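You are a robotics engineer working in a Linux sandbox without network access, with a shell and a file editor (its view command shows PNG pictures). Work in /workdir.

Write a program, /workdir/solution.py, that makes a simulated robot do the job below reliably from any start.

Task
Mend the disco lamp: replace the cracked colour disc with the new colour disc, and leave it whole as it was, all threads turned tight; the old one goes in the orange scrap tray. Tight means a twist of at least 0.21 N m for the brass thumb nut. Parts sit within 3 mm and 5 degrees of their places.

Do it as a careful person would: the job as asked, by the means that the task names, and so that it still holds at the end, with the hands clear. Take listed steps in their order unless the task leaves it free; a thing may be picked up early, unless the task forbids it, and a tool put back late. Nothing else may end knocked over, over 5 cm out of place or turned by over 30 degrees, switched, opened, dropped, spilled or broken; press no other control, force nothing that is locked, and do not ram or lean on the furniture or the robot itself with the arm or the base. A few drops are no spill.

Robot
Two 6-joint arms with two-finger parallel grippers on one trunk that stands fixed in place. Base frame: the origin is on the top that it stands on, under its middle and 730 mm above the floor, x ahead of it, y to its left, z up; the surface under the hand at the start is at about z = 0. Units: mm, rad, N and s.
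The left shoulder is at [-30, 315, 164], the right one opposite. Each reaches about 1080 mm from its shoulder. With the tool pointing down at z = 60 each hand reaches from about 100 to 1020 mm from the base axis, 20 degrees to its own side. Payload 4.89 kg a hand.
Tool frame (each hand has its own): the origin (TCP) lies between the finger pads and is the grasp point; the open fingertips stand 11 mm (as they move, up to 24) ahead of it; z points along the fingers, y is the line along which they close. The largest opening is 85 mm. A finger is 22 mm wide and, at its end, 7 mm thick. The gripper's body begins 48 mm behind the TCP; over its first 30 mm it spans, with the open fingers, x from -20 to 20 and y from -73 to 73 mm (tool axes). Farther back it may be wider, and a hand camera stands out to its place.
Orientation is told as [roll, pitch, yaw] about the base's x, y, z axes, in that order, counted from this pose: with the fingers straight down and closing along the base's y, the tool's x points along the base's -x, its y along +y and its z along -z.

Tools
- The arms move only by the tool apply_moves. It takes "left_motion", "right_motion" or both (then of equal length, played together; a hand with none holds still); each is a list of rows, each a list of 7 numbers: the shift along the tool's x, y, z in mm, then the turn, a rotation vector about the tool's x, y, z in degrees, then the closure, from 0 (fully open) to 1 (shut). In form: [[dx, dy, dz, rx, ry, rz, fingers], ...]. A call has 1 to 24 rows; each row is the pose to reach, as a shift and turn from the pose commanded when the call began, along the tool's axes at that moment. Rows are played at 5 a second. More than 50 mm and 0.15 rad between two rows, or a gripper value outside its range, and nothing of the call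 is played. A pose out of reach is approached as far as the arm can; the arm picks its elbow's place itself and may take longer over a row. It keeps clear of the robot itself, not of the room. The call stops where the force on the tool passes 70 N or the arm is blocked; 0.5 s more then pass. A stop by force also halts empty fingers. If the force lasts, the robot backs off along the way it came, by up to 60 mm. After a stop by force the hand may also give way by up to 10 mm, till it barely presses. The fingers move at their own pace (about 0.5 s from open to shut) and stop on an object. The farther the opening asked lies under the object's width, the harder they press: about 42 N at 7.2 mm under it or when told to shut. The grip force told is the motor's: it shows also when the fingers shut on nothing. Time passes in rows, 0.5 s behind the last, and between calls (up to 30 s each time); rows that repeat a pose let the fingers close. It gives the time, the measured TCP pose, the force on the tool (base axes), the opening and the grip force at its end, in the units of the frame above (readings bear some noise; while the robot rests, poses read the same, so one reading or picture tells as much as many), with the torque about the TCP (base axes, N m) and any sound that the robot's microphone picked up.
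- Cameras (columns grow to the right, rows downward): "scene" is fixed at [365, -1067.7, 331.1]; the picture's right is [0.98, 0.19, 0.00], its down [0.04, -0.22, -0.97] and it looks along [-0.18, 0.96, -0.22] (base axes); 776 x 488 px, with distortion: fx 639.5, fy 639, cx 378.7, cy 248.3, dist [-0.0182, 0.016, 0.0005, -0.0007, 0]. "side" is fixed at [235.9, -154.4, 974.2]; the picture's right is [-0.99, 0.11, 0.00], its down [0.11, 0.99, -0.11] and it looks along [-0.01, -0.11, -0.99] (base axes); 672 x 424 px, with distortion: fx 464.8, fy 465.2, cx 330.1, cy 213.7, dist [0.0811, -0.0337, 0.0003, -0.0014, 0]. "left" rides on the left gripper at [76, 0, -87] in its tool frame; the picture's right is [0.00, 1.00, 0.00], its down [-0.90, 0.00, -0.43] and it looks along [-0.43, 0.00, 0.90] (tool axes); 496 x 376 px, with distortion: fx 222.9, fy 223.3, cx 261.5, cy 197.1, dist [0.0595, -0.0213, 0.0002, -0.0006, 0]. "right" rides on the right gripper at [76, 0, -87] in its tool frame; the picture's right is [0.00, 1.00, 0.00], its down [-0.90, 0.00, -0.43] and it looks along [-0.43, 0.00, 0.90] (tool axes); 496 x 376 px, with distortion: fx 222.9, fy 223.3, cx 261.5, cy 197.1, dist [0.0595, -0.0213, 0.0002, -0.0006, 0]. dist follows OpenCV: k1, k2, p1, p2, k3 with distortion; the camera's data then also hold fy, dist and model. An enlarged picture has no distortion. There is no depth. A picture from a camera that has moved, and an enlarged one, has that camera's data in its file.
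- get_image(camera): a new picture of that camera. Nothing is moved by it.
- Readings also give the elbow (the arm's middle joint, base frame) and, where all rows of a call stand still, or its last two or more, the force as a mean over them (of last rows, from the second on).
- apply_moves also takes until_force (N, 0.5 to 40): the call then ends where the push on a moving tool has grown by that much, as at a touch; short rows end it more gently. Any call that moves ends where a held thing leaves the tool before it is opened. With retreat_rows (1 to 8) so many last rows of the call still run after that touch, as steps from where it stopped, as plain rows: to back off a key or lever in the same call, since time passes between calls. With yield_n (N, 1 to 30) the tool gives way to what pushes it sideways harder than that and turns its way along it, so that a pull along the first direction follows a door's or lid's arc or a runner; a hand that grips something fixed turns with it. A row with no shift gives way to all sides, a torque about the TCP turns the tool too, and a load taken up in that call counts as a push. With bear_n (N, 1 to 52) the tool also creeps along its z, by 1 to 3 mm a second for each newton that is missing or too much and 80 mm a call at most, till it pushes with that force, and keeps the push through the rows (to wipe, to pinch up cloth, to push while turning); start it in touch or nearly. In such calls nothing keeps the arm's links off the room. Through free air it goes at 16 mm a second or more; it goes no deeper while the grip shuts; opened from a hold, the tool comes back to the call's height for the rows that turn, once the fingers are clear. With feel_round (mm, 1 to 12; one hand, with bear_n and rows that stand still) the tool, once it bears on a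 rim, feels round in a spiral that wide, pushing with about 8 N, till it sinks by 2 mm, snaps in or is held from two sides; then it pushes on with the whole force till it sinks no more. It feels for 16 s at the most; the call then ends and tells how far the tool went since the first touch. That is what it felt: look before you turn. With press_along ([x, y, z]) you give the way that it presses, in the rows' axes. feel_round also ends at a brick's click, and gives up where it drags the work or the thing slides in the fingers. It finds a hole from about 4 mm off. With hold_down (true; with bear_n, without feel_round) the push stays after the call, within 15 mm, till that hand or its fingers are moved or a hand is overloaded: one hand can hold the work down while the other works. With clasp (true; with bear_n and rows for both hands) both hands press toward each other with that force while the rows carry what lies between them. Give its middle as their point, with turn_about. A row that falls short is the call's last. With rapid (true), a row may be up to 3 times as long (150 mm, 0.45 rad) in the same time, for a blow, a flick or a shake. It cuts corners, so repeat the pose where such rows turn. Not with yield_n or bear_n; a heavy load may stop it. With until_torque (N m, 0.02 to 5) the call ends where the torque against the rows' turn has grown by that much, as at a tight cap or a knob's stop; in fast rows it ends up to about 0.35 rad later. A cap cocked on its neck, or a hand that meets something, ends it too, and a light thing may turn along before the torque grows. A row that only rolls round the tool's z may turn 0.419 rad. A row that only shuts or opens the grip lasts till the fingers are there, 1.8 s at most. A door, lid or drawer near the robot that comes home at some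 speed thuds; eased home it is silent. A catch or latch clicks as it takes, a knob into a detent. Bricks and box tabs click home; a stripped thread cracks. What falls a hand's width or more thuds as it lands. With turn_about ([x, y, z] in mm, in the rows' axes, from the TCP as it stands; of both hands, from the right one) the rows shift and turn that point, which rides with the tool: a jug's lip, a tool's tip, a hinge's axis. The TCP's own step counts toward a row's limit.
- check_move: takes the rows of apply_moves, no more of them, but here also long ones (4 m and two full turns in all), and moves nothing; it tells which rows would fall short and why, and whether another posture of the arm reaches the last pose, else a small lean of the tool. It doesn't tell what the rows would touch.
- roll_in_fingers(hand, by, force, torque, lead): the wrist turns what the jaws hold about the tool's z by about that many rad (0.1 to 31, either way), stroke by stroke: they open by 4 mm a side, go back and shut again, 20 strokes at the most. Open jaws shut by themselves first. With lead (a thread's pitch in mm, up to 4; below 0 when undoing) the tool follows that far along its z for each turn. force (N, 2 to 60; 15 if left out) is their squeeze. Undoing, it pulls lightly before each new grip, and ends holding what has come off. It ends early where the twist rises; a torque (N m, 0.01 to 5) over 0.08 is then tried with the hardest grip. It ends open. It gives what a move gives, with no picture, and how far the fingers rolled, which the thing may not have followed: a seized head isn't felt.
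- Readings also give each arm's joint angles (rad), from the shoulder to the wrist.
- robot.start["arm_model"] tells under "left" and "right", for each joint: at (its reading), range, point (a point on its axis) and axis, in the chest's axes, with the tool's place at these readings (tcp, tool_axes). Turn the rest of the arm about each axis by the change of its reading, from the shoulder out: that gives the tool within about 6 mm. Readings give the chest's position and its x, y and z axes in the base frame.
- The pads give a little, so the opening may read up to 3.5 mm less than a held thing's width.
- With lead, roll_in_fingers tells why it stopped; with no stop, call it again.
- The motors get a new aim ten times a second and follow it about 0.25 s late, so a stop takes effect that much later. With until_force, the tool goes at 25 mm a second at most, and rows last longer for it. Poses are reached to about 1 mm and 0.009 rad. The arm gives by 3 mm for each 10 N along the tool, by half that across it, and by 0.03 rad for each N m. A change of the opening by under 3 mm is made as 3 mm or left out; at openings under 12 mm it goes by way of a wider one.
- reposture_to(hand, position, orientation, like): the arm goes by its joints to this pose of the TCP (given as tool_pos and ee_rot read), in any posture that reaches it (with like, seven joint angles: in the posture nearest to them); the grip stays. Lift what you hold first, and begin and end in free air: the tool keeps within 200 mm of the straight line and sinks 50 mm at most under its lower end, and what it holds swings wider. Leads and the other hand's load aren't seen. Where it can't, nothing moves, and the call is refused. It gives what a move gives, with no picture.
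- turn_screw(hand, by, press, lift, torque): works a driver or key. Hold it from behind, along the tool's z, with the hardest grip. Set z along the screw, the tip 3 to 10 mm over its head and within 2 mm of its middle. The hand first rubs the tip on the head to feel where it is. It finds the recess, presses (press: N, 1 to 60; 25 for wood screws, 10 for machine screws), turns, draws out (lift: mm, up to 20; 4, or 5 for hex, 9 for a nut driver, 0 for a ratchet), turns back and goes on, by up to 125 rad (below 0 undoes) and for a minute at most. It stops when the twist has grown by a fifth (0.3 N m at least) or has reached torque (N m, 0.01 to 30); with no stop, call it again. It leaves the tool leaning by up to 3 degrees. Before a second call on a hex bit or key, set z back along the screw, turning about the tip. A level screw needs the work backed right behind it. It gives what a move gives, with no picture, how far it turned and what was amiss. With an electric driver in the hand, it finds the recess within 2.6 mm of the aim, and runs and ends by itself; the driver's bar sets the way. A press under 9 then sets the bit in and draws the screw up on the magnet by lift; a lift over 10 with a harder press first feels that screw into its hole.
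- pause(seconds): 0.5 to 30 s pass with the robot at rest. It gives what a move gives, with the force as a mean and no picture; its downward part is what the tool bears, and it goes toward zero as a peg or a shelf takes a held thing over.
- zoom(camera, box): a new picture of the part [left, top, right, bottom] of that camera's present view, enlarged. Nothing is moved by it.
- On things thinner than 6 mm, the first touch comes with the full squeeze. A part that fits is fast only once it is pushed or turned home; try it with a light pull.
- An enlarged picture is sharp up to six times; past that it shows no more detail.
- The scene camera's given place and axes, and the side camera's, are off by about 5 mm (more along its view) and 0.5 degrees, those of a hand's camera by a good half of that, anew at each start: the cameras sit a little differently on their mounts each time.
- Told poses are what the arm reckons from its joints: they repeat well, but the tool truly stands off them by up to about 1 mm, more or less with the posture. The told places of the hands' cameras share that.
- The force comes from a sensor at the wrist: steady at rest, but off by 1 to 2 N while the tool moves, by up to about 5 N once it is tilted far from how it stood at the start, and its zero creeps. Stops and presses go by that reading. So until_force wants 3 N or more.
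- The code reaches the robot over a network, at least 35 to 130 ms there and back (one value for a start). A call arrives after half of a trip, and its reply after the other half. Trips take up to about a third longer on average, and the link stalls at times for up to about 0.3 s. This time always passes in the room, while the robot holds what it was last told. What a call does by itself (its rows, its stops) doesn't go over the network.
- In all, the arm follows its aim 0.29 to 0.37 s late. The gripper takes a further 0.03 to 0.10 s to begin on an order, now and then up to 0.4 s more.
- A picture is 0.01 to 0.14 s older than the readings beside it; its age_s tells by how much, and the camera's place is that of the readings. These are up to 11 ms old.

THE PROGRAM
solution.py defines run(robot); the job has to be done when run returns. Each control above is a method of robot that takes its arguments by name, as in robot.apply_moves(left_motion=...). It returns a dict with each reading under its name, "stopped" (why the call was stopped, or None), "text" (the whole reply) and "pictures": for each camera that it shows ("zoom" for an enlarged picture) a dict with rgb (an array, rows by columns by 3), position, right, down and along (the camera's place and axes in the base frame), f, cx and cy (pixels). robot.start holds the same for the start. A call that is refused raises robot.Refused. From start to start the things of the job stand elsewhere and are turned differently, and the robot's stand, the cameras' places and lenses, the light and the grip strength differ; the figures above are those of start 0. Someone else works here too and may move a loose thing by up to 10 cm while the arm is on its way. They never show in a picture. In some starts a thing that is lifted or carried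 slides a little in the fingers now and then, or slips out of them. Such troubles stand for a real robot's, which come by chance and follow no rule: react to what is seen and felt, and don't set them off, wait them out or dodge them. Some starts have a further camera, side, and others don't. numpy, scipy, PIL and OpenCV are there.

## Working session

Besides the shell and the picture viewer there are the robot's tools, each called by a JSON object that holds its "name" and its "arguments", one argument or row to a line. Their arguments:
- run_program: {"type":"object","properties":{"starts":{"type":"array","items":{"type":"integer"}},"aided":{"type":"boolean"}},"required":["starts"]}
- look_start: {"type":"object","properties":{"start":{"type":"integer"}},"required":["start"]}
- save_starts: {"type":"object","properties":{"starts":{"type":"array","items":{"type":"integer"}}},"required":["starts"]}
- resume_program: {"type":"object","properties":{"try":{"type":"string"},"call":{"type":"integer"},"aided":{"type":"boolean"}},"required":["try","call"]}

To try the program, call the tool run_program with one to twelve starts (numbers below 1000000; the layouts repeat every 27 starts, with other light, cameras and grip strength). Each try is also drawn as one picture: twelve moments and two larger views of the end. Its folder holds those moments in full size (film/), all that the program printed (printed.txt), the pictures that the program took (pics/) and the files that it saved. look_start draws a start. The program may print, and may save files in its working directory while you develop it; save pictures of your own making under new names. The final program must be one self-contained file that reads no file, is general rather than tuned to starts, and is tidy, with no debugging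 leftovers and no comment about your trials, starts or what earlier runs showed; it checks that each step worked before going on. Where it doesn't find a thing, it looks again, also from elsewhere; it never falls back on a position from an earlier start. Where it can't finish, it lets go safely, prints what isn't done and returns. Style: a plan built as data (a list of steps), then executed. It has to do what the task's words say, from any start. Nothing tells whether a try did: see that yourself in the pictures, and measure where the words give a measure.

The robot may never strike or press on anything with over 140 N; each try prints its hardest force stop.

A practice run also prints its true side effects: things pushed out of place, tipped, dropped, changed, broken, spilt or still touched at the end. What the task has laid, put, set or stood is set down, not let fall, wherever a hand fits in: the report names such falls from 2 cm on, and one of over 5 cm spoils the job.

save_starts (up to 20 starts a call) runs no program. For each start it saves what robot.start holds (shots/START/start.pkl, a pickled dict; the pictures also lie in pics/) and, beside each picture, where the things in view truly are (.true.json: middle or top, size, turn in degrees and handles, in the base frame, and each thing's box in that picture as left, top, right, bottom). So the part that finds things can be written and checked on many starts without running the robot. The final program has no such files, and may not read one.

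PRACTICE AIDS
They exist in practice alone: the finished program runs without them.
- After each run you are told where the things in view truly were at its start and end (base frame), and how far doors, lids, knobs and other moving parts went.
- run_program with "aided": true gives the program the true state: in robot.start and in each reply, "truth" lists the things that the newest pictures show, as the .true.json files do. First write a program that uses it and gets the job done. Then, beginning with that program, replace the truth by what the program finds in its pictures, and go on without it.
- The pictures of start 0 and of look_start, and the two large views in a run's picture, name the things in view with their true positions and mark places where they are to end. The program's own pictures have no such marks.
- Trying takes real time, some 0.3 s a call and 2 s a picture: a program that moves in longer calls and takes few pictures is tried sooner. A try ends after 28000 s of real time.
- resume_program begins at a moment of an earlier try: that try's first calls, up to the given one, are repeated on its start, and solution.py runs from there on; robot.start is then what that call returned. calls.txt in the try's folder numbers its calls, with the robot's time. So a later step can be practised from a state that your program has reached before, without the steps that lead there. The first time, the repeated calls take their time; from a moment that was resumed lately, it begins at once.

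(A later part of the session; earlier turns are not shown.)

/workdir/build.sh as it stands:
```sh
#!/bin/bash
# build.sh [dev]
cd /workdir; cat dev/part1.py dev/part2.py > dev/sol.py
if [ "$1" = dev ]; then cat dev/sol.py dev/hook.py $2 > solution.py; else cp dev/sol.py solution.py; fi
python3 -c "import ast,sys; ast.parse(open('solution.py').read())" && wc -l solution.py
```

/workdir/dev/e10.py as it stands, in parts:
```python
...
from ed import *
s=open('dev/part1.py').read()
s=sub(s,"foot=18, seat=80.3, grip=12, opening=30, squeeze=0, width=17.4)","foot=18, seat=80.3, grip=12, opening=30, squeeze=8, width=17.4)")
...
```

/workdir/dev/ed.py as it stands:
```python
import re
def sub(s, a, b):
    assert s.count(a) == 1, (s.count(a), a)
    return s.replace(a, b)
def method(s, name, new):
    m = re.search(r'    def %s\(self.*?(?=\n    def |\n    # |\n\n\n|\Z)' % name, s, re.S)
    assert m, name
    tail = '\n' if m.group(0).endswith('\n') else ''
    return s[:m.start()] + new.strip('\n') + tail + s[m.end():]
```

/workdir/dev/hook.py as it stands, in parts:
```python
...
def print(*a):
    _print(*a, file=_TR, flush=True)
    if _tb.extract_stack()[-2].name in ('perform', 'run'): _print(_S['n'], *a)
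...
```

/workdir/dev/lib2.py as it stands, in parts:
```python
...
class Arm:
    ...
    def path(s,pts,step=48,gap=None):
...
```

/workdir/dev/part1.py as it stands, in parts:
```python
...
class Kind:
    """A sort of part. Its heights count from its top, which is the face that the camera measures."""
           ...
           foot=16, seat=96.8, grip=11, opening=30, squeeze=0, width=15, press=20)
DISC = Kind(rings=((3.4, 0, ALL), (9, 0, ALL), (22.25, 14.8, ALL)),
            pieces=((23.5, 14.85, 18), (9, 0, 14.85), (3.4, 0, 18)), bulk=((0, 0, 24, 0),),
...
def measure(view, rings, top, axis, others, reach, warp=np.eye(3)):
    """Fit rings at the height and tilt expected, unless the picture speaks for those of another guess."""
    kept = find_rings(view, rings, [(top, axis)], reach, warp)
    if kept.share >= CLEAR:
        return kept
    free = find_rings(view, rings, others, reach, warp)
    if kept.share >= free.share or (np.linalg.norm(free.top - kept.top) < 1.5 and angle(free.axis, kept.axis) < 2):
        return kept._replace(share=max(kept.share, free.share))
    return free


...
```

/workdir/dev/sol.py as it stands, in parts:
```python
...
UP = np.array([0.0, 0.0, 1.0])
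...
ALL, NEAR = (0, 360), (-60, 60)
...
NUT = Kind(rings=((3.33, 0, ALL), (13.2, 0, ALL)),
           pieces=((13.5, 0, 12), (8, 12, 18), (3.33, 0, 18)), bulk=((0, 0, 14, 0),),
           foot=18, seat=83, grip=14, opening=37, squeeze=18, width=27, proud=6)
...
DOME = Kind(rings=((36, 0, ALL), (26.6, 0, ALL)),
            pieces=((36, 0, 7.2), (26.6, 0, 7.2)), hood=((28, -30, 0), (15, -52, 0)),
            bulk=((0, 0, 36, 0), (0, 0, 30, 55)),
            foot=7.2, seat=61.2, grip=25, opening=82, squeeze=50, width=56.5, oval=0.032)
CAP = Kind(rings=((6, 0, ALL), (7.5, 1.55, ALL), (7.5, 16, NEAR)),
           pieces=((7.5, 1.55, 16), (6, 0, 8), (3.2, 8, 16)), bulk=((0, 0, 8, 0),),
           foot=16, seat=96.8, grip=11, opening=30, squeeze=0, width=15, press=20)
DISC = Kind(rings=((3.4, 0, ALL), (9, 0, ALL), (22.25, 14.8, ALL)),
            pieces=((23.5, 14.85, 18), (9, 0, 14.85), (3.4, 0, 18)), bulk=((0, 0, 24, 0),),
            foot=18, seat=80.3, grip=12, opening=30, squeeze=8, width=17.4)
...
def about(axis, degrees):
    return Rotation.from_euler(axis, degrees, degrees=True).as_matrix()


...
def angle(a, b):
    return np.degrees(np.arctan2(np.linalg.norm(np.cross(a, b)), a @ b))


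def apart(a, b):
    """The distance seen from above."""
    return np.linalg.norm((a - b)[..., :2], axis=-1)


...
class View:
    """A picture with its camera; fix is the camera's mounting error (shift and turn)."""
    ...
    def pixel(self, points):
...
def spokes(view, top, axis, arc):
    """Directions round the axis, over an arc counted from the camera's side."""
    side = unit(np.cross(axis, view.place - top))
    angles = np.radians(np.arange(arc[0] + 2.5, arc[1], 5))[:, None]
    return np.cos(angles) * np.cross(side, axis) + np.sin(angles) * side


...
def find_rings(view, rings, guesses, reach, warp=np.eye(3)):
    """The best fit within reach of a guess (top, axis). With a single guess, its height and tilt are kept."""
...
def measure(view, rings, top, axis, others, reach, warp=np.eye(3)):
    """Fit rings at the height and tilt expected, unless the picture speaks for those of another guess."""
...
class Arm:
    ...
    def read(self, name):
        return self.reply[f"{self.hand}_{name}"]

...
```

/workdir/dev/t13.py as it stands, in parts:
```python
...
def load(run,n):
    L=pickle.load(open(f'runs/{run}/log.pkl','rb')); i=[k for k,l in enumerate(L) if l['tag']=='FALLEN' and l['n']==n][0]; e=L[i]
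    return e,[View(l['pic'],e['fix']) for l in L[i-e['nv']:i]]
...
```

```bash
cd /workdir; ./build.sh >/dev/null; cat runs/022_start88/pics/238_zoom.json; grep -m1 "== unscrew" runs/026_start88/trace.txt; grep -n "fit new disc" -A32 runs/026_start88/trace.txt | cut -c1-200 | head -50
```

```text
{"position": [172.9, 81.8, 239.1], "right": [0.0074, 1.0, 0.0003], "down": [0.9019, -0.0068, 0.432], "along": [0.432, -0.003, -0.9019], "f": 631.2, "cx": 249.2, "cy": 71.6, "age_s": 0.034}== unscrew right nut call 30 fix [0.79 0.09 0.67 0.12 0.05 0.01] lamp (array([249.52,  79.98]), -90.38)
194:== fit new disc call 187 fix [0.79 0.09 0.67 0.12 0.05 0.01] lamp (array([249.52,  79.98]), -90.38)
195-188 356s survey/travel [319.1  79.4 340.3] [-0.  0. -0.] F [-0.4 -0.8 -0.2] T 0.0 w 30.0
196-     189 block lamp [247.52  79.98  54.  ] -90.4 c0.69
197-     189 block orange [ 243.52 -133.02   22.  ] 0.0 c0.70
198-192 360s find/approach/travel [325.  284.5  98.8] [-0. -0. -0.] F [-0.4 -0.7  0.3] T 0.0 w 29.6
199-     193 rings3.4x1 [324.66 283.8   27.  ] d [ 0.16 -0.14  0.  ] ax [0. 0.] q0.98 [true new colour disc [325.0, 284.0] z[9.0, 27.0] tilt 0]
200-195 361s fit/take/reach_for [325.  284.5  98.8] [-0. -0. -0.] F [-0.3 -0.5  0.1] T 0.01 w 29.6
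201-196 364s fit/take/reach_for [325.7 283.9  39.4] [-0. -0. -0.] F [-0.6 -0.5  0.2] T 0.01 w 29.6
202-197 366s fit/take/close_on [325.7 283.9  39.5] [-0. -0. -1.] F [-0.8 -0.2  0.5] T 0.01 w 17.2
203-198 369s fit/take/lift [325.2 283.6  98.9] [-0. -0. -1.] F [-0.6 -0.3 -0.7] T -0.03 w 17.2
204-199 372s fit/measure_lamp/travel [339.3  79.1 151.9] [-0. -0. -1.] F [-0.3  0.2 -0.2] T -0.01 w 17.2
205-     200 rings2x1 [249.01  12.95  77.  ] d [-0.07  0.96  0.  ] ax [0. 0.] q0.88 [true new colour disc [338.0, 79.0] z[122.0, 140.0] tilt 0]
206-     201 rings2x1 [249.37 148.7   77.  ] d [-0.6   0.72  0.  ] ax [0. 0.] q0.89 [true purple dome guard [366.0, 99.0] z[9.0, 87.0] tilt 0]
207-202 374s fit/bring/travel [250.2  81.6 152.5] [-0. -1. -0.] F [ 0.4 -0.5 -0.2] T 0.0 w 17.2
208-     203 rings3.4x1 [249.09  81.58 139.99] d [-0.13  0.09 -0.  ] ax [-0.3  0. ] q0.67 [true new colour disc [250.0, 82.0] z[122.0, 140.0] tilt 0]
209-     203 rings3.4x36 [249.09  81.58 139.99] d [-0.13  0.08 -0.01] ax [-0.6 -0.2] q0.63 
210-204 376s fit/bring [250.3  81.5 152.6] [-0. -1. -0.] F [ 0.2 -0.4 -0.4] T -0.01 w 17.2
211-205 381s fit/lower [250.8  80.2  92.4] [-0. -1. -0.] F [-0.7 -0.3  0.1] T 0.01 w 17.2 stopped in row 23 (left hand): the force on the tool changed by as muc
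212-206 382s fit/release [250.   80.7  92.4] [-0. -1. -0.] F [-0.4 -0.5  0. ] T 0.02 w 21.2
213-207 383s fit/release [250.1  80.7  92.4] [ 0. -0. -0.] F [-0.6 -0.2 -0.1] T 0.03 w 30.4
214-208 384s fit/release [250.3  80.5 152.3] [-0. -0. -0.] F [-0.7 -0.3 -0.5] T -0.01 w 30.4
215-     209 rings3.4x1 [249.4  80.3  80.3] d [ 0.21 -0.53  0.  ] ax [0. 0.] q0.85 [true new colour disc [250.0, 80.0] z[62.0, 80.0] tilt 0]
216-== fit cap call 209 fix [0.79 0.09 0.67 0.12 0.05 0.01] lamp (array([249.19,  80.82]), -90.15)
217-210 387s survey/travel [319.4  80.1 339.9] [ 0. -0. -0.] F [-0.8 -0.4 -0.2] T 0.0 w 30.4
218-     211 block lamp [249.19  78.82  54.  ] -90.2 c0.65
219-     211 block orange [ 243.19 -132.18   22.  ] 0.0 c0.70
220-214 391s find/approach/travel [ 353.7 -173.1   95.8] [ 0.  0. -0.] F [-0.5 -0.6  0. ] T 0.01 w 30.4
221-     215 rings6x1 [ 353.44 -172.97   25.  ] d [-0.21  0.21  0.  ] ax [0. 0.] q0.93 [true red spindle cap [354.0, -173.0] z[9.0, 25.0] tilt 0]
222-217 392s fit/take/reach_for [ 353.5 -173.    95.7] [ 0. -0. -0.] F [-0.5 -0.4  0.1] T 0.01 w 30.4
223-218 395s fit/take/reach_for [ 353.5 -173.1   35.5] [ 0.  0. -0.] F [-0.3 -0.4 -0.1] T 0.01 w 30.4
224-219 396s fit/take/close_on [ 353.5 -173.1   35.4] [ 0. -0. -0.] F [-0.3 -0.5 -0.2] T 0.02 w 14.8
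225-220 399s fit/take/lift [ 353.2 -172.7   95.9] [ 0. -0. -0.] F [-0.2 -0.5 -0.6] T -0.01 w 14.8
226-221 402s fit/measure_lamp/travel [339.1  81.  167.7] [ 0. -0. -0.] F [-0.7 -0.7 -0.5] T -0.01 w 14.8
```

```bash
cd /workdir; cat > dev/t20.py <<'E'
import sys, json; sys.path.insert(0,'dev')
from sol import *
np.set_printoptions(precision=2, suppress=True, linewidth=200)
fix=np.array([0.79,0.09,0.67,0.12/57,0.05/57,0.01/57])
ims=[]
for n in (238,247,257,287):
    p=json.load(open(f'runs/022_start88/pics/{n}_zoom.json')); p={k:(np.array(v) if isinstance(v,list) else v) for k,v in p.items()}
    p['rgb']=cv2.imread(f'runs/022_start88/pics/{n}_zoom.png')[...,::-1].copy()
    v=View(p,fix)
    cam=np.column_stack([p[k] for k in ('right','down','along')]); C=np.array([[0,1,0],[-0.9,0,-0.43],[-0.43,0,0.9]]).T; C/=np.linalg.norm(C,axis=0)
    axes=cam@C.T; pos=p['position']-axes@[76,0,-87]
    top=pos+12*axes[:,2]; axis=-axes[:,2]
    print(n,'tcp',pos,'pitch',np.degrees(axis[:2]))
    best=None
    for rise in (-8,-6,-4,-2,0,2):
        row=[]
        for tilt in range(-16,17,4):
            a=Rotation.from_rotvec(tilt*axes[:,1],degrees=True).apply(axis)
            f=find_rings(v,DISC.rings,[(top+rise*axis,a)],9); row.append(f.share)
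        print(rise,np.array(row))
    others=[(top+rise*axis,Rotation.from_rotvec(tilt*axes[:,1],degrees=True).apply(axis)) for rise in (-8,-4,0,4) for tilt in range(-16,17,4)]
    f=find_rings(v,DISC.rings,others,9); print('free',f.top,np.degrees(f.axis[:2]),f.share,'tool',axes.T@(f.top-pos),np.degrees(axes.T@f.axis)[:2])
    im=cv2.resize(p['rgb'][...,::-1],None,fx=2,fy=2,interpolation=cv2.INTER_CUBIC)
    for r,u,arc in DISC.rings:
        for q in v.pixel(f.top-u*f.axis+r*spokes(v,f.top,f.axis,arc)): cv2.circle(im,tuple(np.rint(q*2+0.5).astype(int)),1,(0,0,255),-1)
    ims.append(im[80:620,200:800])
cv2.imwrite('pics/m1.png',np.vstack([np.hstack(ims[:2]),np.hstack(ims[2:])]))
E
python3 dev/t20.py
```

```text
238 tcp [248.99  81.25 152.17] pitch [-0.06 -0.01]
-8 [0.31 0.31 0.28 0.3  0.19 0.29 0.21 0.23 0.17]
-6 [0.24 0.26 0.37 0.24 0.19 0.16 0.29 0.21 0.22]
-4 [0.3  0.3  0.31 0.23 0.08 0.11 0.25 0.27 0.2 ]
-2 [0.25 0.29 0.3  0.14 0.2  0.31 0.21 0.21 0.24]
0 [0.24 0.27 0.1  0.29 0.54 0.27 0.22 0.22 0.27]
2 [0.28 0.24 0.28 0.28 0.39 0.14 0.31 0.24 0.26]
free [246.47  81.62 144.09] [3.08 2.  ] 0.6119725063938618 tool [2.53 0.35 8.08] [-3.12  2.04]
247 tcp [250.64  80.81 148.33] pitch [-3.54 -2.28]
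-8 [0.27 0.34 0.29 0.16 0.21 0.24 0.24 0.2  0.2 ]
-6 [0.28 0.26 0.28 0.28 0.16 0.18 0.17 0.24 0.27]
-4 [0.26 0.24 0.26 0.36 0.22 0.14 0.21 0.26 0.25]
-2 [0.23 0.17 0.3  0.21 0.22 0.16 0.22 0.23 0.22]
0 [0.28 0.18 0.27 0.17 0.28 0.42 0.13 0.24 0.28]
2 [0.29 0.23 0.3  0.24 0.46 0.18 0.28 0.2  0.27]
free [251.46  81.41 137.26] [-1.73 -2.13] 0.6564289902133226 tool [-0.14  0.16 11.12] [-1.81  0.15]
257 tcp [250.71  81.3  147.67] pitch [-5.07 -0.42]
-8 [0.24 0.25 0.19 0.24 0.27 0.19 0.23 0.23 0.18]
-6 [0.19 0.26 0.22 0.24 0.21 0.17 0.17 0.25 0.16]
-4 [0.23 0.2  0.18 0.31 0.31 0.15 0.12 0.23 0.18]
-2 [0.21 0.19 0.23 0.16 0.26 0.17 0.03 0.24 0.21]
0 [0.2  0.22 0.18 0.14 0.15 0.29 0.22 0.18 0.2 ]
2 [0.24 0.22 0.24 0.3  0.27 0.4  0.07 0.32 0.3 ]
free [248.91  81.56 140.15] [ 1.79 -0.46] 0.6615762494660401 tool [2.45 0.19 7.33] [-6.86  0.02]
287 tcp [248.67  81.56 151.76] pitch [-0.05  0.06]
-8 [0.27 0.28 0.31 0.18 0.18 0.16 0.2  0.27 0.22]
-6 [0.32 0.29 0.28 0.21 0.12 0.11 0.24 0.21 0.19]
-4 [0.26 0.33 0.3  0.31 0.13 0.14 0.25 0.22 0.24]
-2 [0.26 0.26 0.29 0.25 0.23 0.21 0.18 0.27 0.27]
0 [0.23 0.26 0.17 0.27 0.58 0.28 0.15 0.24 0.27]
2 [0.25 0.21 0.34 0.32 0.19 0.11 0.32 0.27 0.31]
free [246.46  81.78 143.48] [3.23 0.3 ] 0.586138571672064 tool [2.21 0.21 8.27] [-3.28  0.27]
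```

View /workdir/pics/m1.png

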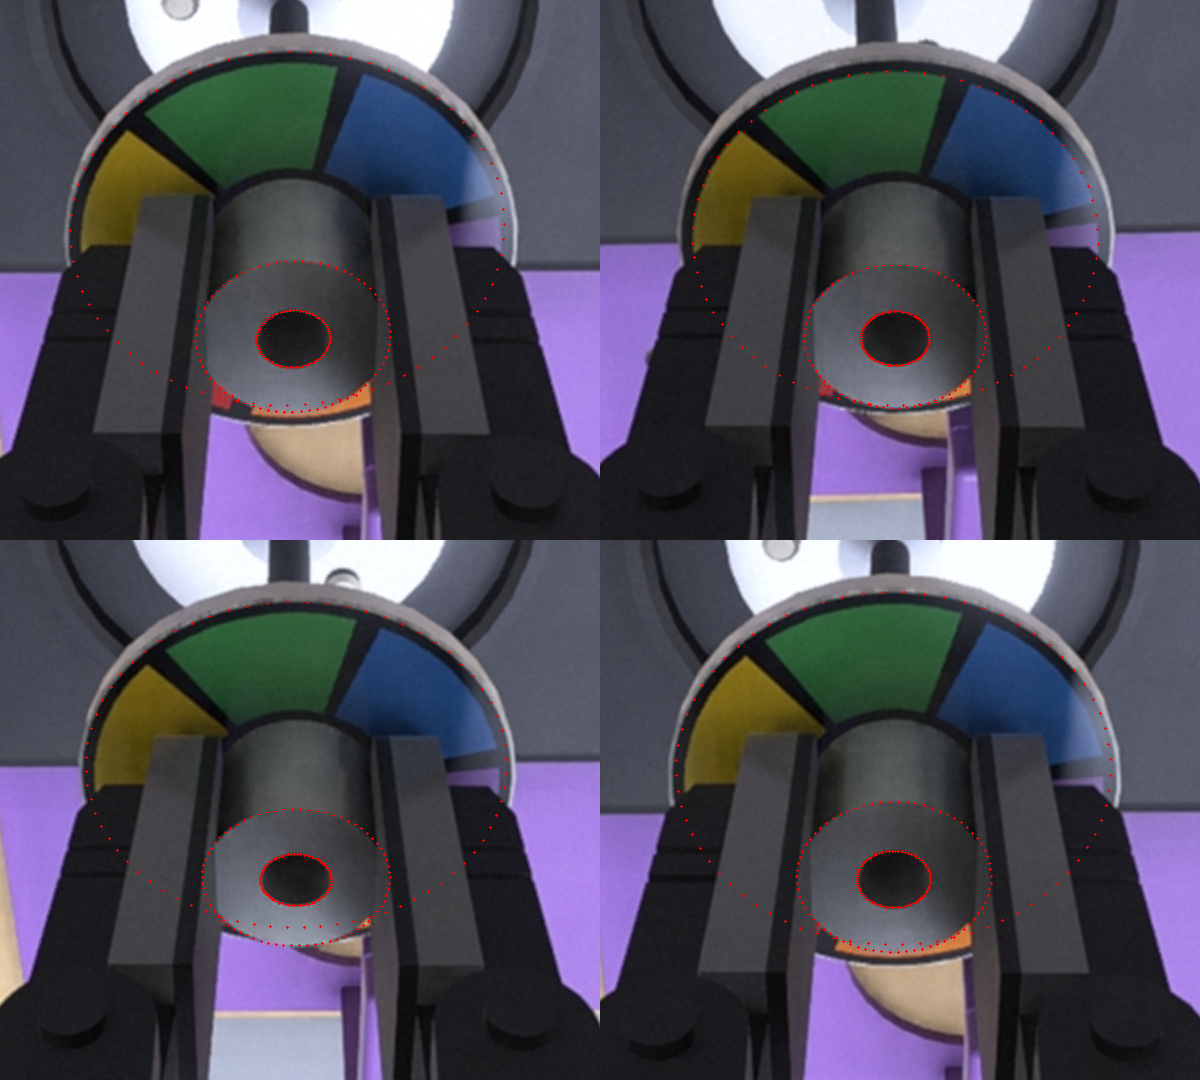

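```bash
cd /workdir; cat > dev/t21.py <<'E'
import sys, glob, pickle; sys.path.insert(0,'dev')
from sol import *
np.set_printoptions(precision=1, suppress=True, linewidth=200)
out=[]
for f in sorted(glob.glob('runs/*/log.pkl')):
    try: L=pickle.load(open(f,'rb'))
    except Exception as e: continue
    for e in L:
        if not isinstance(e,dict) or 'check_hold' not in e.get('tag','') or 'find_pair' in e['tag'] or not e.get('truth') or e.get('fix') is None: continue
        ts=[t for t in e['truth'] if 'centre' in t and 'foot_top_z' in t and any(w in t['name'] for w in ('colour disc','nut','cap','prism'))]
        if not ts: continue
        t=min(ts,key=lambda t:np.linalg.norm(t['centre']-e['p']))
        if np.linalg.norm(t['centre']-e['p'])>35: continue
        out.append(dict(run=f.split('/')[1],n=e['n'],tag=e['tag'],pic=e['pic'],p=e['p'],R=e['R'],fix=e['fix'],t=t))
pickle.dump(out,open('dev/held.pkl','wb'))
from collections import Counter
print(len(out),Counter(o['t']['name'] for o in out)); print(out[-1]['t'])
for o in out:
    t=o['t']; q=o['R'].T@(t['centre']-o['p']); lean=angle(-o['R'][:,2],UP)
    if abs(t['tilt']-lean)>=2 or abs(q[0])>2.5: print(o['run'],o['n'],t['name'][:12],q,t['tilt'],round(lean))
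E
python3 dev/t21.py | cut -c1-400 | head -70
```

```text
600 Counter({'brass thumb nut': 235, 'prism dome': 126, 'red spindle cap': 118, 'new colour disc': 62, 'cracked colour disc': 59})
{'name': 'brass thumb nut', 'centre': [310.0, -309.0, 141.0], 'size': [28.0, 28.0, 18.0], 'yaw': -51.0, 'tilt': 0, 'foot_top_z': [132.0, 150.0]}
014_start34 388 brass thumb  [ 2.6 -0.3 23.4] 1 0
016_start30 200 new colour d [-0.   0.3 21.2] 1 10
016_start35 201 new colour d [-2.4 -0.6 22.1] 1 10
016_start37 197 new colour d [-0.7  0.2 22.9] 0 10
016_start40 200 new colour d [-1.8 -0.7 22.3] 0 10
017_start62 207 new colour d [-0.2  0.3 22.3] 1 10
017_start64 197 new colour d [-0.9  0.1 22.3] 0 10
018_start30 225 new colour d [-0.4  0.2 22.1] 1 10
018_start31 350 brass thumb  [-0.4  0.2 24. ] 13 10
018_start36 593 cracked colo [-0.1  0.5 21.8] 0 10
018_start36 684 brass thumb  [ 0.5  0.2 22. ] 2 0
018_start37 197 prism dome [ 1.9 -0.2  2.8] 0 10
018_start37 353 new colour d [-0.9 -0.1 22.2] 0 10
020_start30 285 new colour d [ 1.   0.6 21.7] 1 10
020_start33 203 new colour d [ 2.7  0.7 21.4] 0 1
020_start34 160 red spindle  [ 2.8 -0.3 18.7] 0 0
020_start34 203 new colour d [ 3.5 -0.5 21.7] 0 0
020_start34 278 prism dome [ 3.  -1.1  2.8] 0 0
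020_start34 323 brass thumb  [ 2.6 -0.4 23. ] 0 0
020_start34 416 brass thumb  [-2.3 -0.6 27.2] 0 28
020_start35 277 new colour d [-1.8 -0.6 22.6] 0 10
021_start30 261 new colour d [-0.2  0.8 21.8] 2 10
021_start39 286 red spindle  [-0.9 -0.2 17.8] 2 0
021_start40 235 new colour d [-1.9 -1.  22.1] 1 10
021_start61 469 brass thumb  [-1.2  0.5 24.9] 0 10
026_start91 231 new colour d [-0.8  0.1 21.3] 0 10
```

```bash
cd /workdir; cat > dev/t22.py <<'E'
import sys, pickle; sys.path.insert(0,'dev')
from sol import *
from multiprocessing import Pool
np.set_printoptions(precision=2, suppress=True, linewidth=200)
H=pickle.load(open('dev/held.pkl','rb'))
K={'brass':NUT,'prism':DOME,'red':CAP,'new':DISC,'cracked':DISC}
FR=(-70,70)
MODELS={'now':DISC.rings,
 'front':((3.4,0,ALL),(9,0,ALL),(22.25,14.8,FR)),
 'front+out':((3.4,0,ALL),(9,0,ALL),(22.25,14.8,FR),(23.5,18,(-55,55))),
 'front+base':((3.4,0,ALL),(9,0,ALL),(22.25,14.8,FR),(9,14.8,(-55,55))),
 'front+in':((3.4,0,ALL),(9,0,ALL),(22.25,14.8,FR),(20.9,14.8,FR)),
 'all+out':((3.4,0,ALL),(9,0,ALL),(22.25,14.8,ALL),(23.5,18,(-55,55))),
}
def one(a):
    o,name=a; kind=K[o['t']['name'].split()[0]]; rings=MODELS[name] if kind is DISC else kind.rings
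    v=View(o['pic'],o['fix']); axes=o['R']; axis=-axes[:,2]; top=o['p']+kind.grip*axes[:,2]
    warp=np.eye(3)-kind.oval*np.outer(axes[:,1],axes[:,1])
    kept=find_rings(v,rings,[(top,axis)],9,warp)
    res=[]
    for dz,dt in ((0,0),(3,6),(2,-5)):
        t0=top+dz*axis; a0=Rotation.from_rotvec(dt*axes[:,1],degrees=True).apply(axis)
        k=find_rings(v,rings,[(t0,a0)],9,warp)
        others=[(t0+rise*a0,Rotation.from_rotvec(tilt*axes[:,1],degrees=True).apply(a0)) for rise in (-8,-4,0,4) for tilt in range(-16,17,4)]
        f=find_rings(v,rings,others,9,warp)
        foot=lambda f:f.top-kind.foot*f.axis
        res.append((k.share,f.share,apart(foot(f),foot(kept)),angle(f.axis,kept.axis)))
    return res
if __name__=='__main__':
    good=[o for o in H if o['t']['tilt']==0 and angle(-o['R'][:,2],UP)<1.5]
    with Pool(2) as P:
        for key,name in [('disc',m) for m in MODELS]+[('nut','now'),('cap','now'),('dome','now')]:
            S=[o for o in good if key in o['t']['name']]; S=S[::max(1,len(S)//50)]
            r=np.array(P.map(one,[(o,name) for o in S]))
            k,f,d,an=r[:,0].T; bad=(d>0.8)
            print(key,name,len(S),'kept q',np.percentile(k,[0,10,50]),'free bad',bad.sum(),'bad&wins',(bad&(f>k)).sum(),'max gain of bad',(f-k)[bad].max(initial=-1).round(2),
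              '| slid: free ok',[(r[:,i,2]<0.8).mean().round(2) for i in (1,2)],'gain p10/50',np.percentile((r[:,1:,1]-r[:,1:,0]).ravel(),[10,50]),flush=True)
E
OMP_NUM_THREADS=1 timeout 570 python3 dev/t22.py
```

```text
disc now 85 kept q [0.22 0.56 0.66] free bad 8 bad&wins 6 max gain of bad 0.38 | slid: free ok [np.float64(0.87), np.float64(0.74)] gain p10/50 [0.19 0.31]
disc front 85 kept q [0.03 0.64 0.74] free bad 37 bad&wins 35 max gain of bad 0.78 | slid: free ok [np.float64(0.52), np.float64(0.51)] gain p10/50 [0.19 0.37]
disc front+out 85 kept q [0.02 0.04 0.04] free bad 42 bad&wins 40 max gain of bad 0.55 | slid: free ok [np.float64(0.52), np.float64(0.46)] gain p10/50 [0.07 0.32]
disc front+base 85 kept q [0.02 0.73 0.79] free bad 4 bad&wins 4 max gain of bad 0.82 | slid: free ok [np.float64(0.95), np.float64(0.95)] gain p10/50 [0.2  0.58]
```

```bash
cd /workdir; python3 - <<'E'
s=open('dev/t22.py').read()
a=s.index("MODELS={"); b=s.index("def one")
s=s[:a]+"""MODELS={'all+base':((3.4,0,ALL),(9,0,ALL),(22.25,14.8,ALL),(9,14.8,NEAR)),
 'wide+base':((3.4,0,ALL),(9,0,ALL),(22.25,14.8,(-90,90)),(9,14.8,NEAR)),
}
"""+s[b:]
s=s.replace("flush=True)","flush=True)\n            print('   ',[(o['run'],o['n'],round(a,2),round(b,2),round(c,1)) for o,a,b,c in zip(S,k.tolist(),f.tolist(),d.tolist()) if c>0.8 or a<0.45],flush=True)")
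open('dev/t22.py','w').write(s)
E
OMP_NUM_THREADS=1 timeout 575 python3 dev/t22.py
```

```text
disc all+base 85 kept q [0.03 0.64 0.72] free bad 4 bad&wins 4 max gain of bad 0.72 | slid: free ok [np.float64(0.95), np.float64(0.95)] gain p10/50 [0.22 0.46]
    [('016_start36', 183, 0.52, 0.71, 0.9), ('016_start37', 156, 0.44, 0.76, 1.0), ('018_start36', 389, 0.03, 0.75, 2.2), ('020_start28', 179, 0.53, 0.72, 0.9)]
disc wide+base 85 kept q [0.02 0.72 0.79] free bad 4 bad&wins 4 max gain of bad 0.83 | slid: free ok [np.float64(0.95), np.float64(0.93)] gain p10/50 [0.24 0.54]
    [('016_start36', 183, 0.56, 0.81, 0.9), ('016_start37', 156, 0.18, 0.82, 1.0), ('018_start36', 389, 0.02, 0.85, 2.1), ('020_start28', 179, 0.57, 0.79, 0.8)]
nut now 62 kept q [0.67 0.85 0.93] free bad 7 bad&wins 6 max gain of bad 0.21 | slid: free ok [np.float64(0.92), np.float64(0.92)] gain p10/50 [0.43 0.59]
    [('017_start62', 47, 0.93, 0.96, 0.9), ('017_start66', 47, 0.95, 0.96, 1.0), ('020_start34', 63, 0.96, 0.98, 0.9), ('020_start36', 531, 0.9, 0.87, 0.9), ('021_start33', 462, 0.67, 0.88, 0.8), ('021_start58', 135, 0.68, 0.88, 1.1), ('026_start92', 376, 0.94, 0.97, 1.1)]
cap now 53 kept q [0.48 0.74 0.82] free bad 4 bad&wins 4 max gain of bad 0.34 | slid: free ok [np.float64(0.92), np.float64(0.92)] gain p10/50 [0.25 0.41]
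    [('016_start28', 220, 0.59, 0.83, 1.2), ('017_start56', 202, 0.48, 0.81, 1.7), ('021_start54', 351, 0.74, 0.82, 1.0), ('021_start58', 242, 0.66, 0.83, 1.1)]
dome now 61 kept q [0.12 0.18 0.35] free bad 36 bad&wins 36 max gain of bad 0.74 | slid: free ok [np.float64(0.41), np.float64(0.41)] gain p10/50 [0.52 0.57]
    [('014_start27', 120, 0.18, 0.83, 0.5), ('014_start34', 229, 0.12, 0.77, 0.7), ('016_start28', 246, 0.22, 0.79, 0.4), ('016_start29', 228, 0.3, 0.81, 2.0), ('016_start30', 245, 0.38, 0.76, 1.6), ('016_start31', 228, 0.44, 0.77, 0.9), ('016_start32', 228, 0.44, 0.8, 0.4), ('016_start33', 246, 0.29, 0.79, 3.1), ('016_start35', 246, 0.36, 0.78, 2.0), ('016_start37', 120, 0.33, 0.76, 1.4), ('016_start38', 120, 0.46, 0.78, 1.0), ('016_start43', 120, 0.54, 0.79, 0.9), ('017_start41', 229, 0.39, 0.8, 1.8), ('017_start42', 228, 0.39, 0.78, 1.6), ('017_start54', 239, 0.17, 0.74, 1.2), ('017_start56', 227, 0.35, 0.8, 1.8), ('017_start58', 228, 0.32, 0.76, 2.1), ('017_start61', 228, 0.38, 0.76, 1.7), ('017_start62', 252, 0.33, 0.81, 0.5), ('017_start64', 260, 0.37, 0.79, 1.9), ('017_start66', 229, 0.16, 0.81, 0.3), ('018_start30', 296, 0.26, 0.76, 0.7), ('018_start36', 330, 0.38, 0.75, 0.5), ('018_start37', 145, 0.3, 0.74, 1.3), ('018_start37', 155, 0.21, 0.34, 6.9), ('020_start27', 254, 0.27, 0.82, 0.3), ('020_start28', 141, 0.37, 0.8, 0.9), ('020_start29', 173, 0.34, 0.77, 1.4), ('020_start30', 183, 0.25, 0.77, 0.8), ('020_start31', 337, 0.25, 0.75, 1.6), ('020_start32', 368, 0.21, 0.8, 0.6), ('020_start33', 254, 0.25, 0.79, 1.0), ('020_start34', 278, 0.17, 0.76, 0.8), ('020_start36', 210, 0.18, 0.92, 5.6), ('020_start37', 385, 0.36, 0.72, 1.2), ('021_start30', 185, 0.13, 0.78, 0.7), ('021_start33', 174, 0.31, 0.81, 1.1), ('021_start33', 199, 0.14, 0.8, 1.1), ('021_start38',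 315, 0.22, 0.78, 0.9), ('021_start38', 477, 0.38, 0.76, 2.0), ('021_start39', 315, 0.43, 0.79, 1.4), ('021_start41', 167, 0.44, 0.78, 0.7), ('021_start42', 209, 0.27, 0.77, 0.8), ('021_start43', 209, 0.36, 0.78, 1.5), ('021_start55', 288, 0.28, 0.82, 1.1), ('021_start58', 337, 0.3, 0.77, 2.3), ('021_start61', 310, 0.39, 0.76, 1.3), ('026_start85', 256, 0.26, 0.79, 1.5), ('026_start88', 254, 0.27, 0.77, 0.9), ('026_start92', 270, 0.43, 0.81, 0.2)]
```

```bash
cd /workdir; cat > dev/t23.py <<'E'
import sys, glob, pickle; sys.path.insert(0,'dev')
from sol import *
from multiprocessing import Pool
np.set_printoptions(precision=2, suppress=True, linewidth=200)
NEW=DISC.rings+((9,14.8,NEAR),)
pos,neg=[],[]
for f in sorted(glob.glob('runs/0[12]*/log.pkl')):
    if int(f.split('/')[1][:3])<16: continue
    for e in pickle.load(open(f,'rb')):
        if not e.get('tag','').endswith('sight') or e.get('fix') is None or e.get('truth') is None: continue
        v=View(e['pic'],e['fix']); aim=e['p']+72*e['R'][:,2]
        ts=[t for t in e['truth'] if 'colour disc' in t['name'] and 'centre' in t and apart(np.array(t['centre']),aim)<25]
        if ts and ts[0]['tilt']==0: pos.append((f,e['n'],e['pic'],e['fix'],np.r_[ts[0]['centre'][:2],ts[0]['foot_top_z'][1]+0.3*(ts[0]['foot_top_z'][1]==80)]))
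        elif 'stands_at' in e['tag']: neg.append((f,e['n'],e['pic'],e['fix'],aim))
def one(a):
    f,n,pic,fix,top=a; v=View(pic,fix)
    return [find_rings(v,r,[(top,UP)],11).share for r in (DISC.rings,NEW)]
def free(a):
    f,n,pic,fix,top=a; v=View(pic,fix)
    axes=[UP]+[about("yz",[tilt,turn])@UP for tilt,count in ((5,6),(10,12)) for turn in np.arange(count)*360/count]
    others=[(top+rise*UP,axis) for rise in (-9,-4,0,4,9) for axis in axes]
    return [measure(v,r,top,UP,others,11).share for r in (DISC.rings,NEW)]
print(len(pos),len(neg),flush=True)
with Pool(2) as P:
    r=np.array(P.map(one,pos)); print('pos',np.percentile(r,[0,1,5,25,50],axis=0).T,flush=True)
    for i in np.argsort(r[:,1])[:8]: print(pos[i][:2],pos[i][4],r[i])
    neg=neg[::max(1,len(neg)//40)]
    r=np.array(P.map(free,neg)); print('neg',np.percentile(r,[50,90,95,100],axis=0).T)
E
OMP_NUM_THREADS=1 timeout 575 python3 dev/t23.py
```

```text
723 212
pos [[0.07 0.12 0.16 0.23 0.77]
 [0.03 0.03 0.09 0.25 0.79]]
('runs/018_start38/log.pkl', 483) [ 261.  -262.    80.3] [0.11 0.03]
('runs/017_start56/log.pkl', 253) [ 261.  -262.    80.3] [0.13 0.03]
('runs/017_start56/log.pkl', 94) [ 261.  -263.    80.3] [0.17 0.03]
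('runs/018_start36/log.pkl', 669) [ 272.  -254.    80.3] [0.1  0.03]
('runs/018_start29/log.pkl', 289) [ 261.  -261.    80.3] [0.17 0.03]
('runs/018_start35/log.pkl', 98) [249.   80.   80.3] [0.15 0.03]
('runs/016_start31/log.pkl', 254) [251.   80.   80.3] [0.15 0.03]
('runs/017_start39/log.pkl', 94) [ 262.  -263.    80.3] [0.2  0.03]
neg [[0.2  0.32 0.34 0.96]
 [0.19 0.29 0.3  0.97]]
```

```bash
cd /workdir; python3 - <<'E'
s=open('dev/t23.py').read()
s=s.replace("r=np.array(P.map(one,pos));","r=np.array(P.map(one,pos)); ok=r[:,0]>0.5; pos=[p for p,k in zip(pos,ok) if k]; r=r[ok]; print(len(r),'diff',np.percentile(r[:,1]-r[:,0],[0,1,5,50,95]));")
s=s[:s.index("    neg=neg[")]
open('dev/t23.py','w').write(s)
E
OMP_NUM_THREADS=1 timeout 575 python3 dev/t23.py
```

```text
723 212
396 diff [-0.05 -0.03 -0.02  0.    0.05]
pos [[0.67 0.7  0.75 0.82 0.91]
 [0.72 0.74 0.78 0.84 0.91]]
('runs/017_start61/log.pkl', 189) [250.   80.   80.3] [0.67 0.72]
('runs/021_start40/log.pkl', 651) [ 403. -417.   31.] [0.69 0.72]
('runs/016_start37/log.pkl', 204) [250.   80.   80.3] [0.67 0.73]
('runs/017_start39/log.pkl', 149) [ 262.  -263.    80.3] [0.76 0.73]
('runs/021_start40/log.pkl', 420) [ 405. -414.   31.] [0.7  0.74]
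('runs/020_start32/log.pkl', 308) [ 262.  -261.    80.3] [0.73 0.75]
('runs/021_start40/log.pkl', 241) [ 261.  -262.    80.3] [0.75 0.75]
('runs/021_start40/log.pkl', 190) [ 261.  -262.    80.3] [0.74 0.75]
```

```bash
cd /workdir; cat > dev/e11.py <<'E'
import sys; sys.path.insert(0,'dev')
from ed import *
s=open('dev/part1.py').read()
s=sub(s,"DISC = Kind(rings=((3.4, 0, ALL), (9, 0, ALL), (22.25, 14.8, ALL)),","DISC = Kind(rings=((3.4, 0, ALL), (9, 0, ALL), (9, 14.8, NEAR), (22.25, 14.8, ALL)),")
s=sub(s,"""    if kept.share >= free.share or (np.linalg.norm(free.top - kept.top) < 1.5 and angle(free.axis, kept.axis) < 2):
""","""    alike = np.linalg.norm(free.top - kept.top) < 1.5 and angle(free.axis, kept.axis) < 2
    if alike or free.share < kept.share + 0.06:
""")
open('dev/part1.py','w').write(s)
E
python3 dev/e11.py; cat > solution.py <<'E'
import numpy as np
def run(robot):
    s = robot.start
    h = 'left' if s['left_tool_pos'][2] < s['right_tool_pos'][2] else 'right'
    print(s['text'][:200])
    print(s[h+'_tool_pos'], np.degrees(s[h+'_ee_rot']).round(1), s[h+'_contact_force'], s[h+'_wrist_torque'], s[h+'_width'])
    r = robot.get_image(camera=h)
    for t in r['truth']:
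        if 'centre' in t: print(t['name'], t['centre'], t.get('foot_top_z'), t.get('tilt'))
    robot.get_image(camera='scene')
E
```

```text
(no output)
```

{"name": "resume_program", "arguments": {
  "try": "022_start92",
  "call": 125,
  "aided": true
}}

```text
start 92: the program ran to its end; ended at 272 s after 2 calls; force stops 0; side effects: disco guard is still touched; picture: runs/029_start92/film.png
truly, at the start (base frame, mm): new colour disc middle [90.0, -165.0, 18.0], turned -131.0 degrees; prism dome middle [262.0, -262.0, 85.0], turned -45.0 degrees; purple dome guard middle [262.0, -262.0, 100.0], turned -45.0 degrees; red spindle cap middle [262.0, -262.0, 89.0], turned -45.0 degrees; brass thumb nut middle [214.0, -214.0, 74.0], turned -45.0 degrees; brass thumb nut middle [310.0, -310.0, 74.0], turned -45.0 degrees; cracked colour disc middle [262.0, -262.0, 71.0], turned -45.0 degrees; disco scrap top [407.0, -414.0, 13.0], turned -45.0 degrees; disco lamp leaflet middle [457.0, 4.0, 133.0], turned -43.0 degrees; orange scrap tray middle [407.0, -414.0, 20.0], turned -45.0 degrees; disco lamp housing middle [262.0, -262.0, 50.0], turned -45.0 degrees; disco lamp board middle [297.0, -226.0, 15.0], turned -45.0 degrees
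truly, at the end (base frame, mm): new colour disc middle [91.0, -164.0, 18.0], turned -131.0 degrees; prism dome middle [263.0, -261.0, 85.0], turned -45.0 degrees; purple dome guard middle [331.0, -165.0, 48.0], turned -45.0 degrees; red spindle cap middle [263.0, -261.0, 89.0], turned -45.0 degrees; brass thumb nut middle [255.0, -55.0, 18.0], turned -96.0 degrees; brass thumb nut middle [488.0, -309.0, 18.0], turned -59.0 degrees; cracked colour disc middle [263.0, -261.0, 71.0], turned -45.0 degrees; disco scrap top [408.0, -413.0, 13.0], turned -45.0 degrees; disco lamp board middle [298.0, -226.0, 15.0], turned -45.0 degrees; disco lamp housing middle [263.0, -261.0, 50.0], turned -45.0 degrees; disco lamp leaflet middle [457.0, 4.0, 133.0], turned -43.0 degrees; orange scrap tray middle [408.0, -413.0, 20.0], turned -45.0 degrees
t: 271.8
left_tool_pos: [419.4, 450.0, 429.3]
left_ee_rot: [-0.001, 0.0, 0.0]
left_contact_force: [0.7, -0.1, -0.1]
left_wrist_torque: [0.03, 0.06, -0.02]
left_width: 85.0
left_grip_force: 0.0
left_jo
[330.2, -164.7, 99.8] [-0.1  0.  45.1] [-0.7, 1.2, -1.6] [-0.14, -0.09, 0.01] 14.0
new colour disc [91.0, -164.0, 18.0] [9.0, 27.0] 0
prism dome [263.0, -261.0, 85.0] [54.0, 116.0] 0
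purple dome guard [331.0, -165.0, 48.0] [9.0, 87.0] 0
red spindle cap [263.0, -261.0, 89.0] [81.0, 97.0] 0
brass thumb nut [255.0, -55.0, 18.0] [9.0, 27.0] 0
brass thumb nut [488.0, -309.0, 18.0] [9.0, 27.0] 0
cracked colour disc [263.0, -261.0, 71.0] [62.0, 80.0] 0
disco lamp board [298.0, -226.0, 15.0] [0.0, 29.0] 0
disco lamp housing [263.0, -261.0, 50.0] [9.0, 91.0] 0
disco lamp leaflet [457.0, 4.0, 133.0] [0.0, 265.0] 0
orange scrap tray [408.0, -413.0, 20.0] [9.0, 31.0] 0
```

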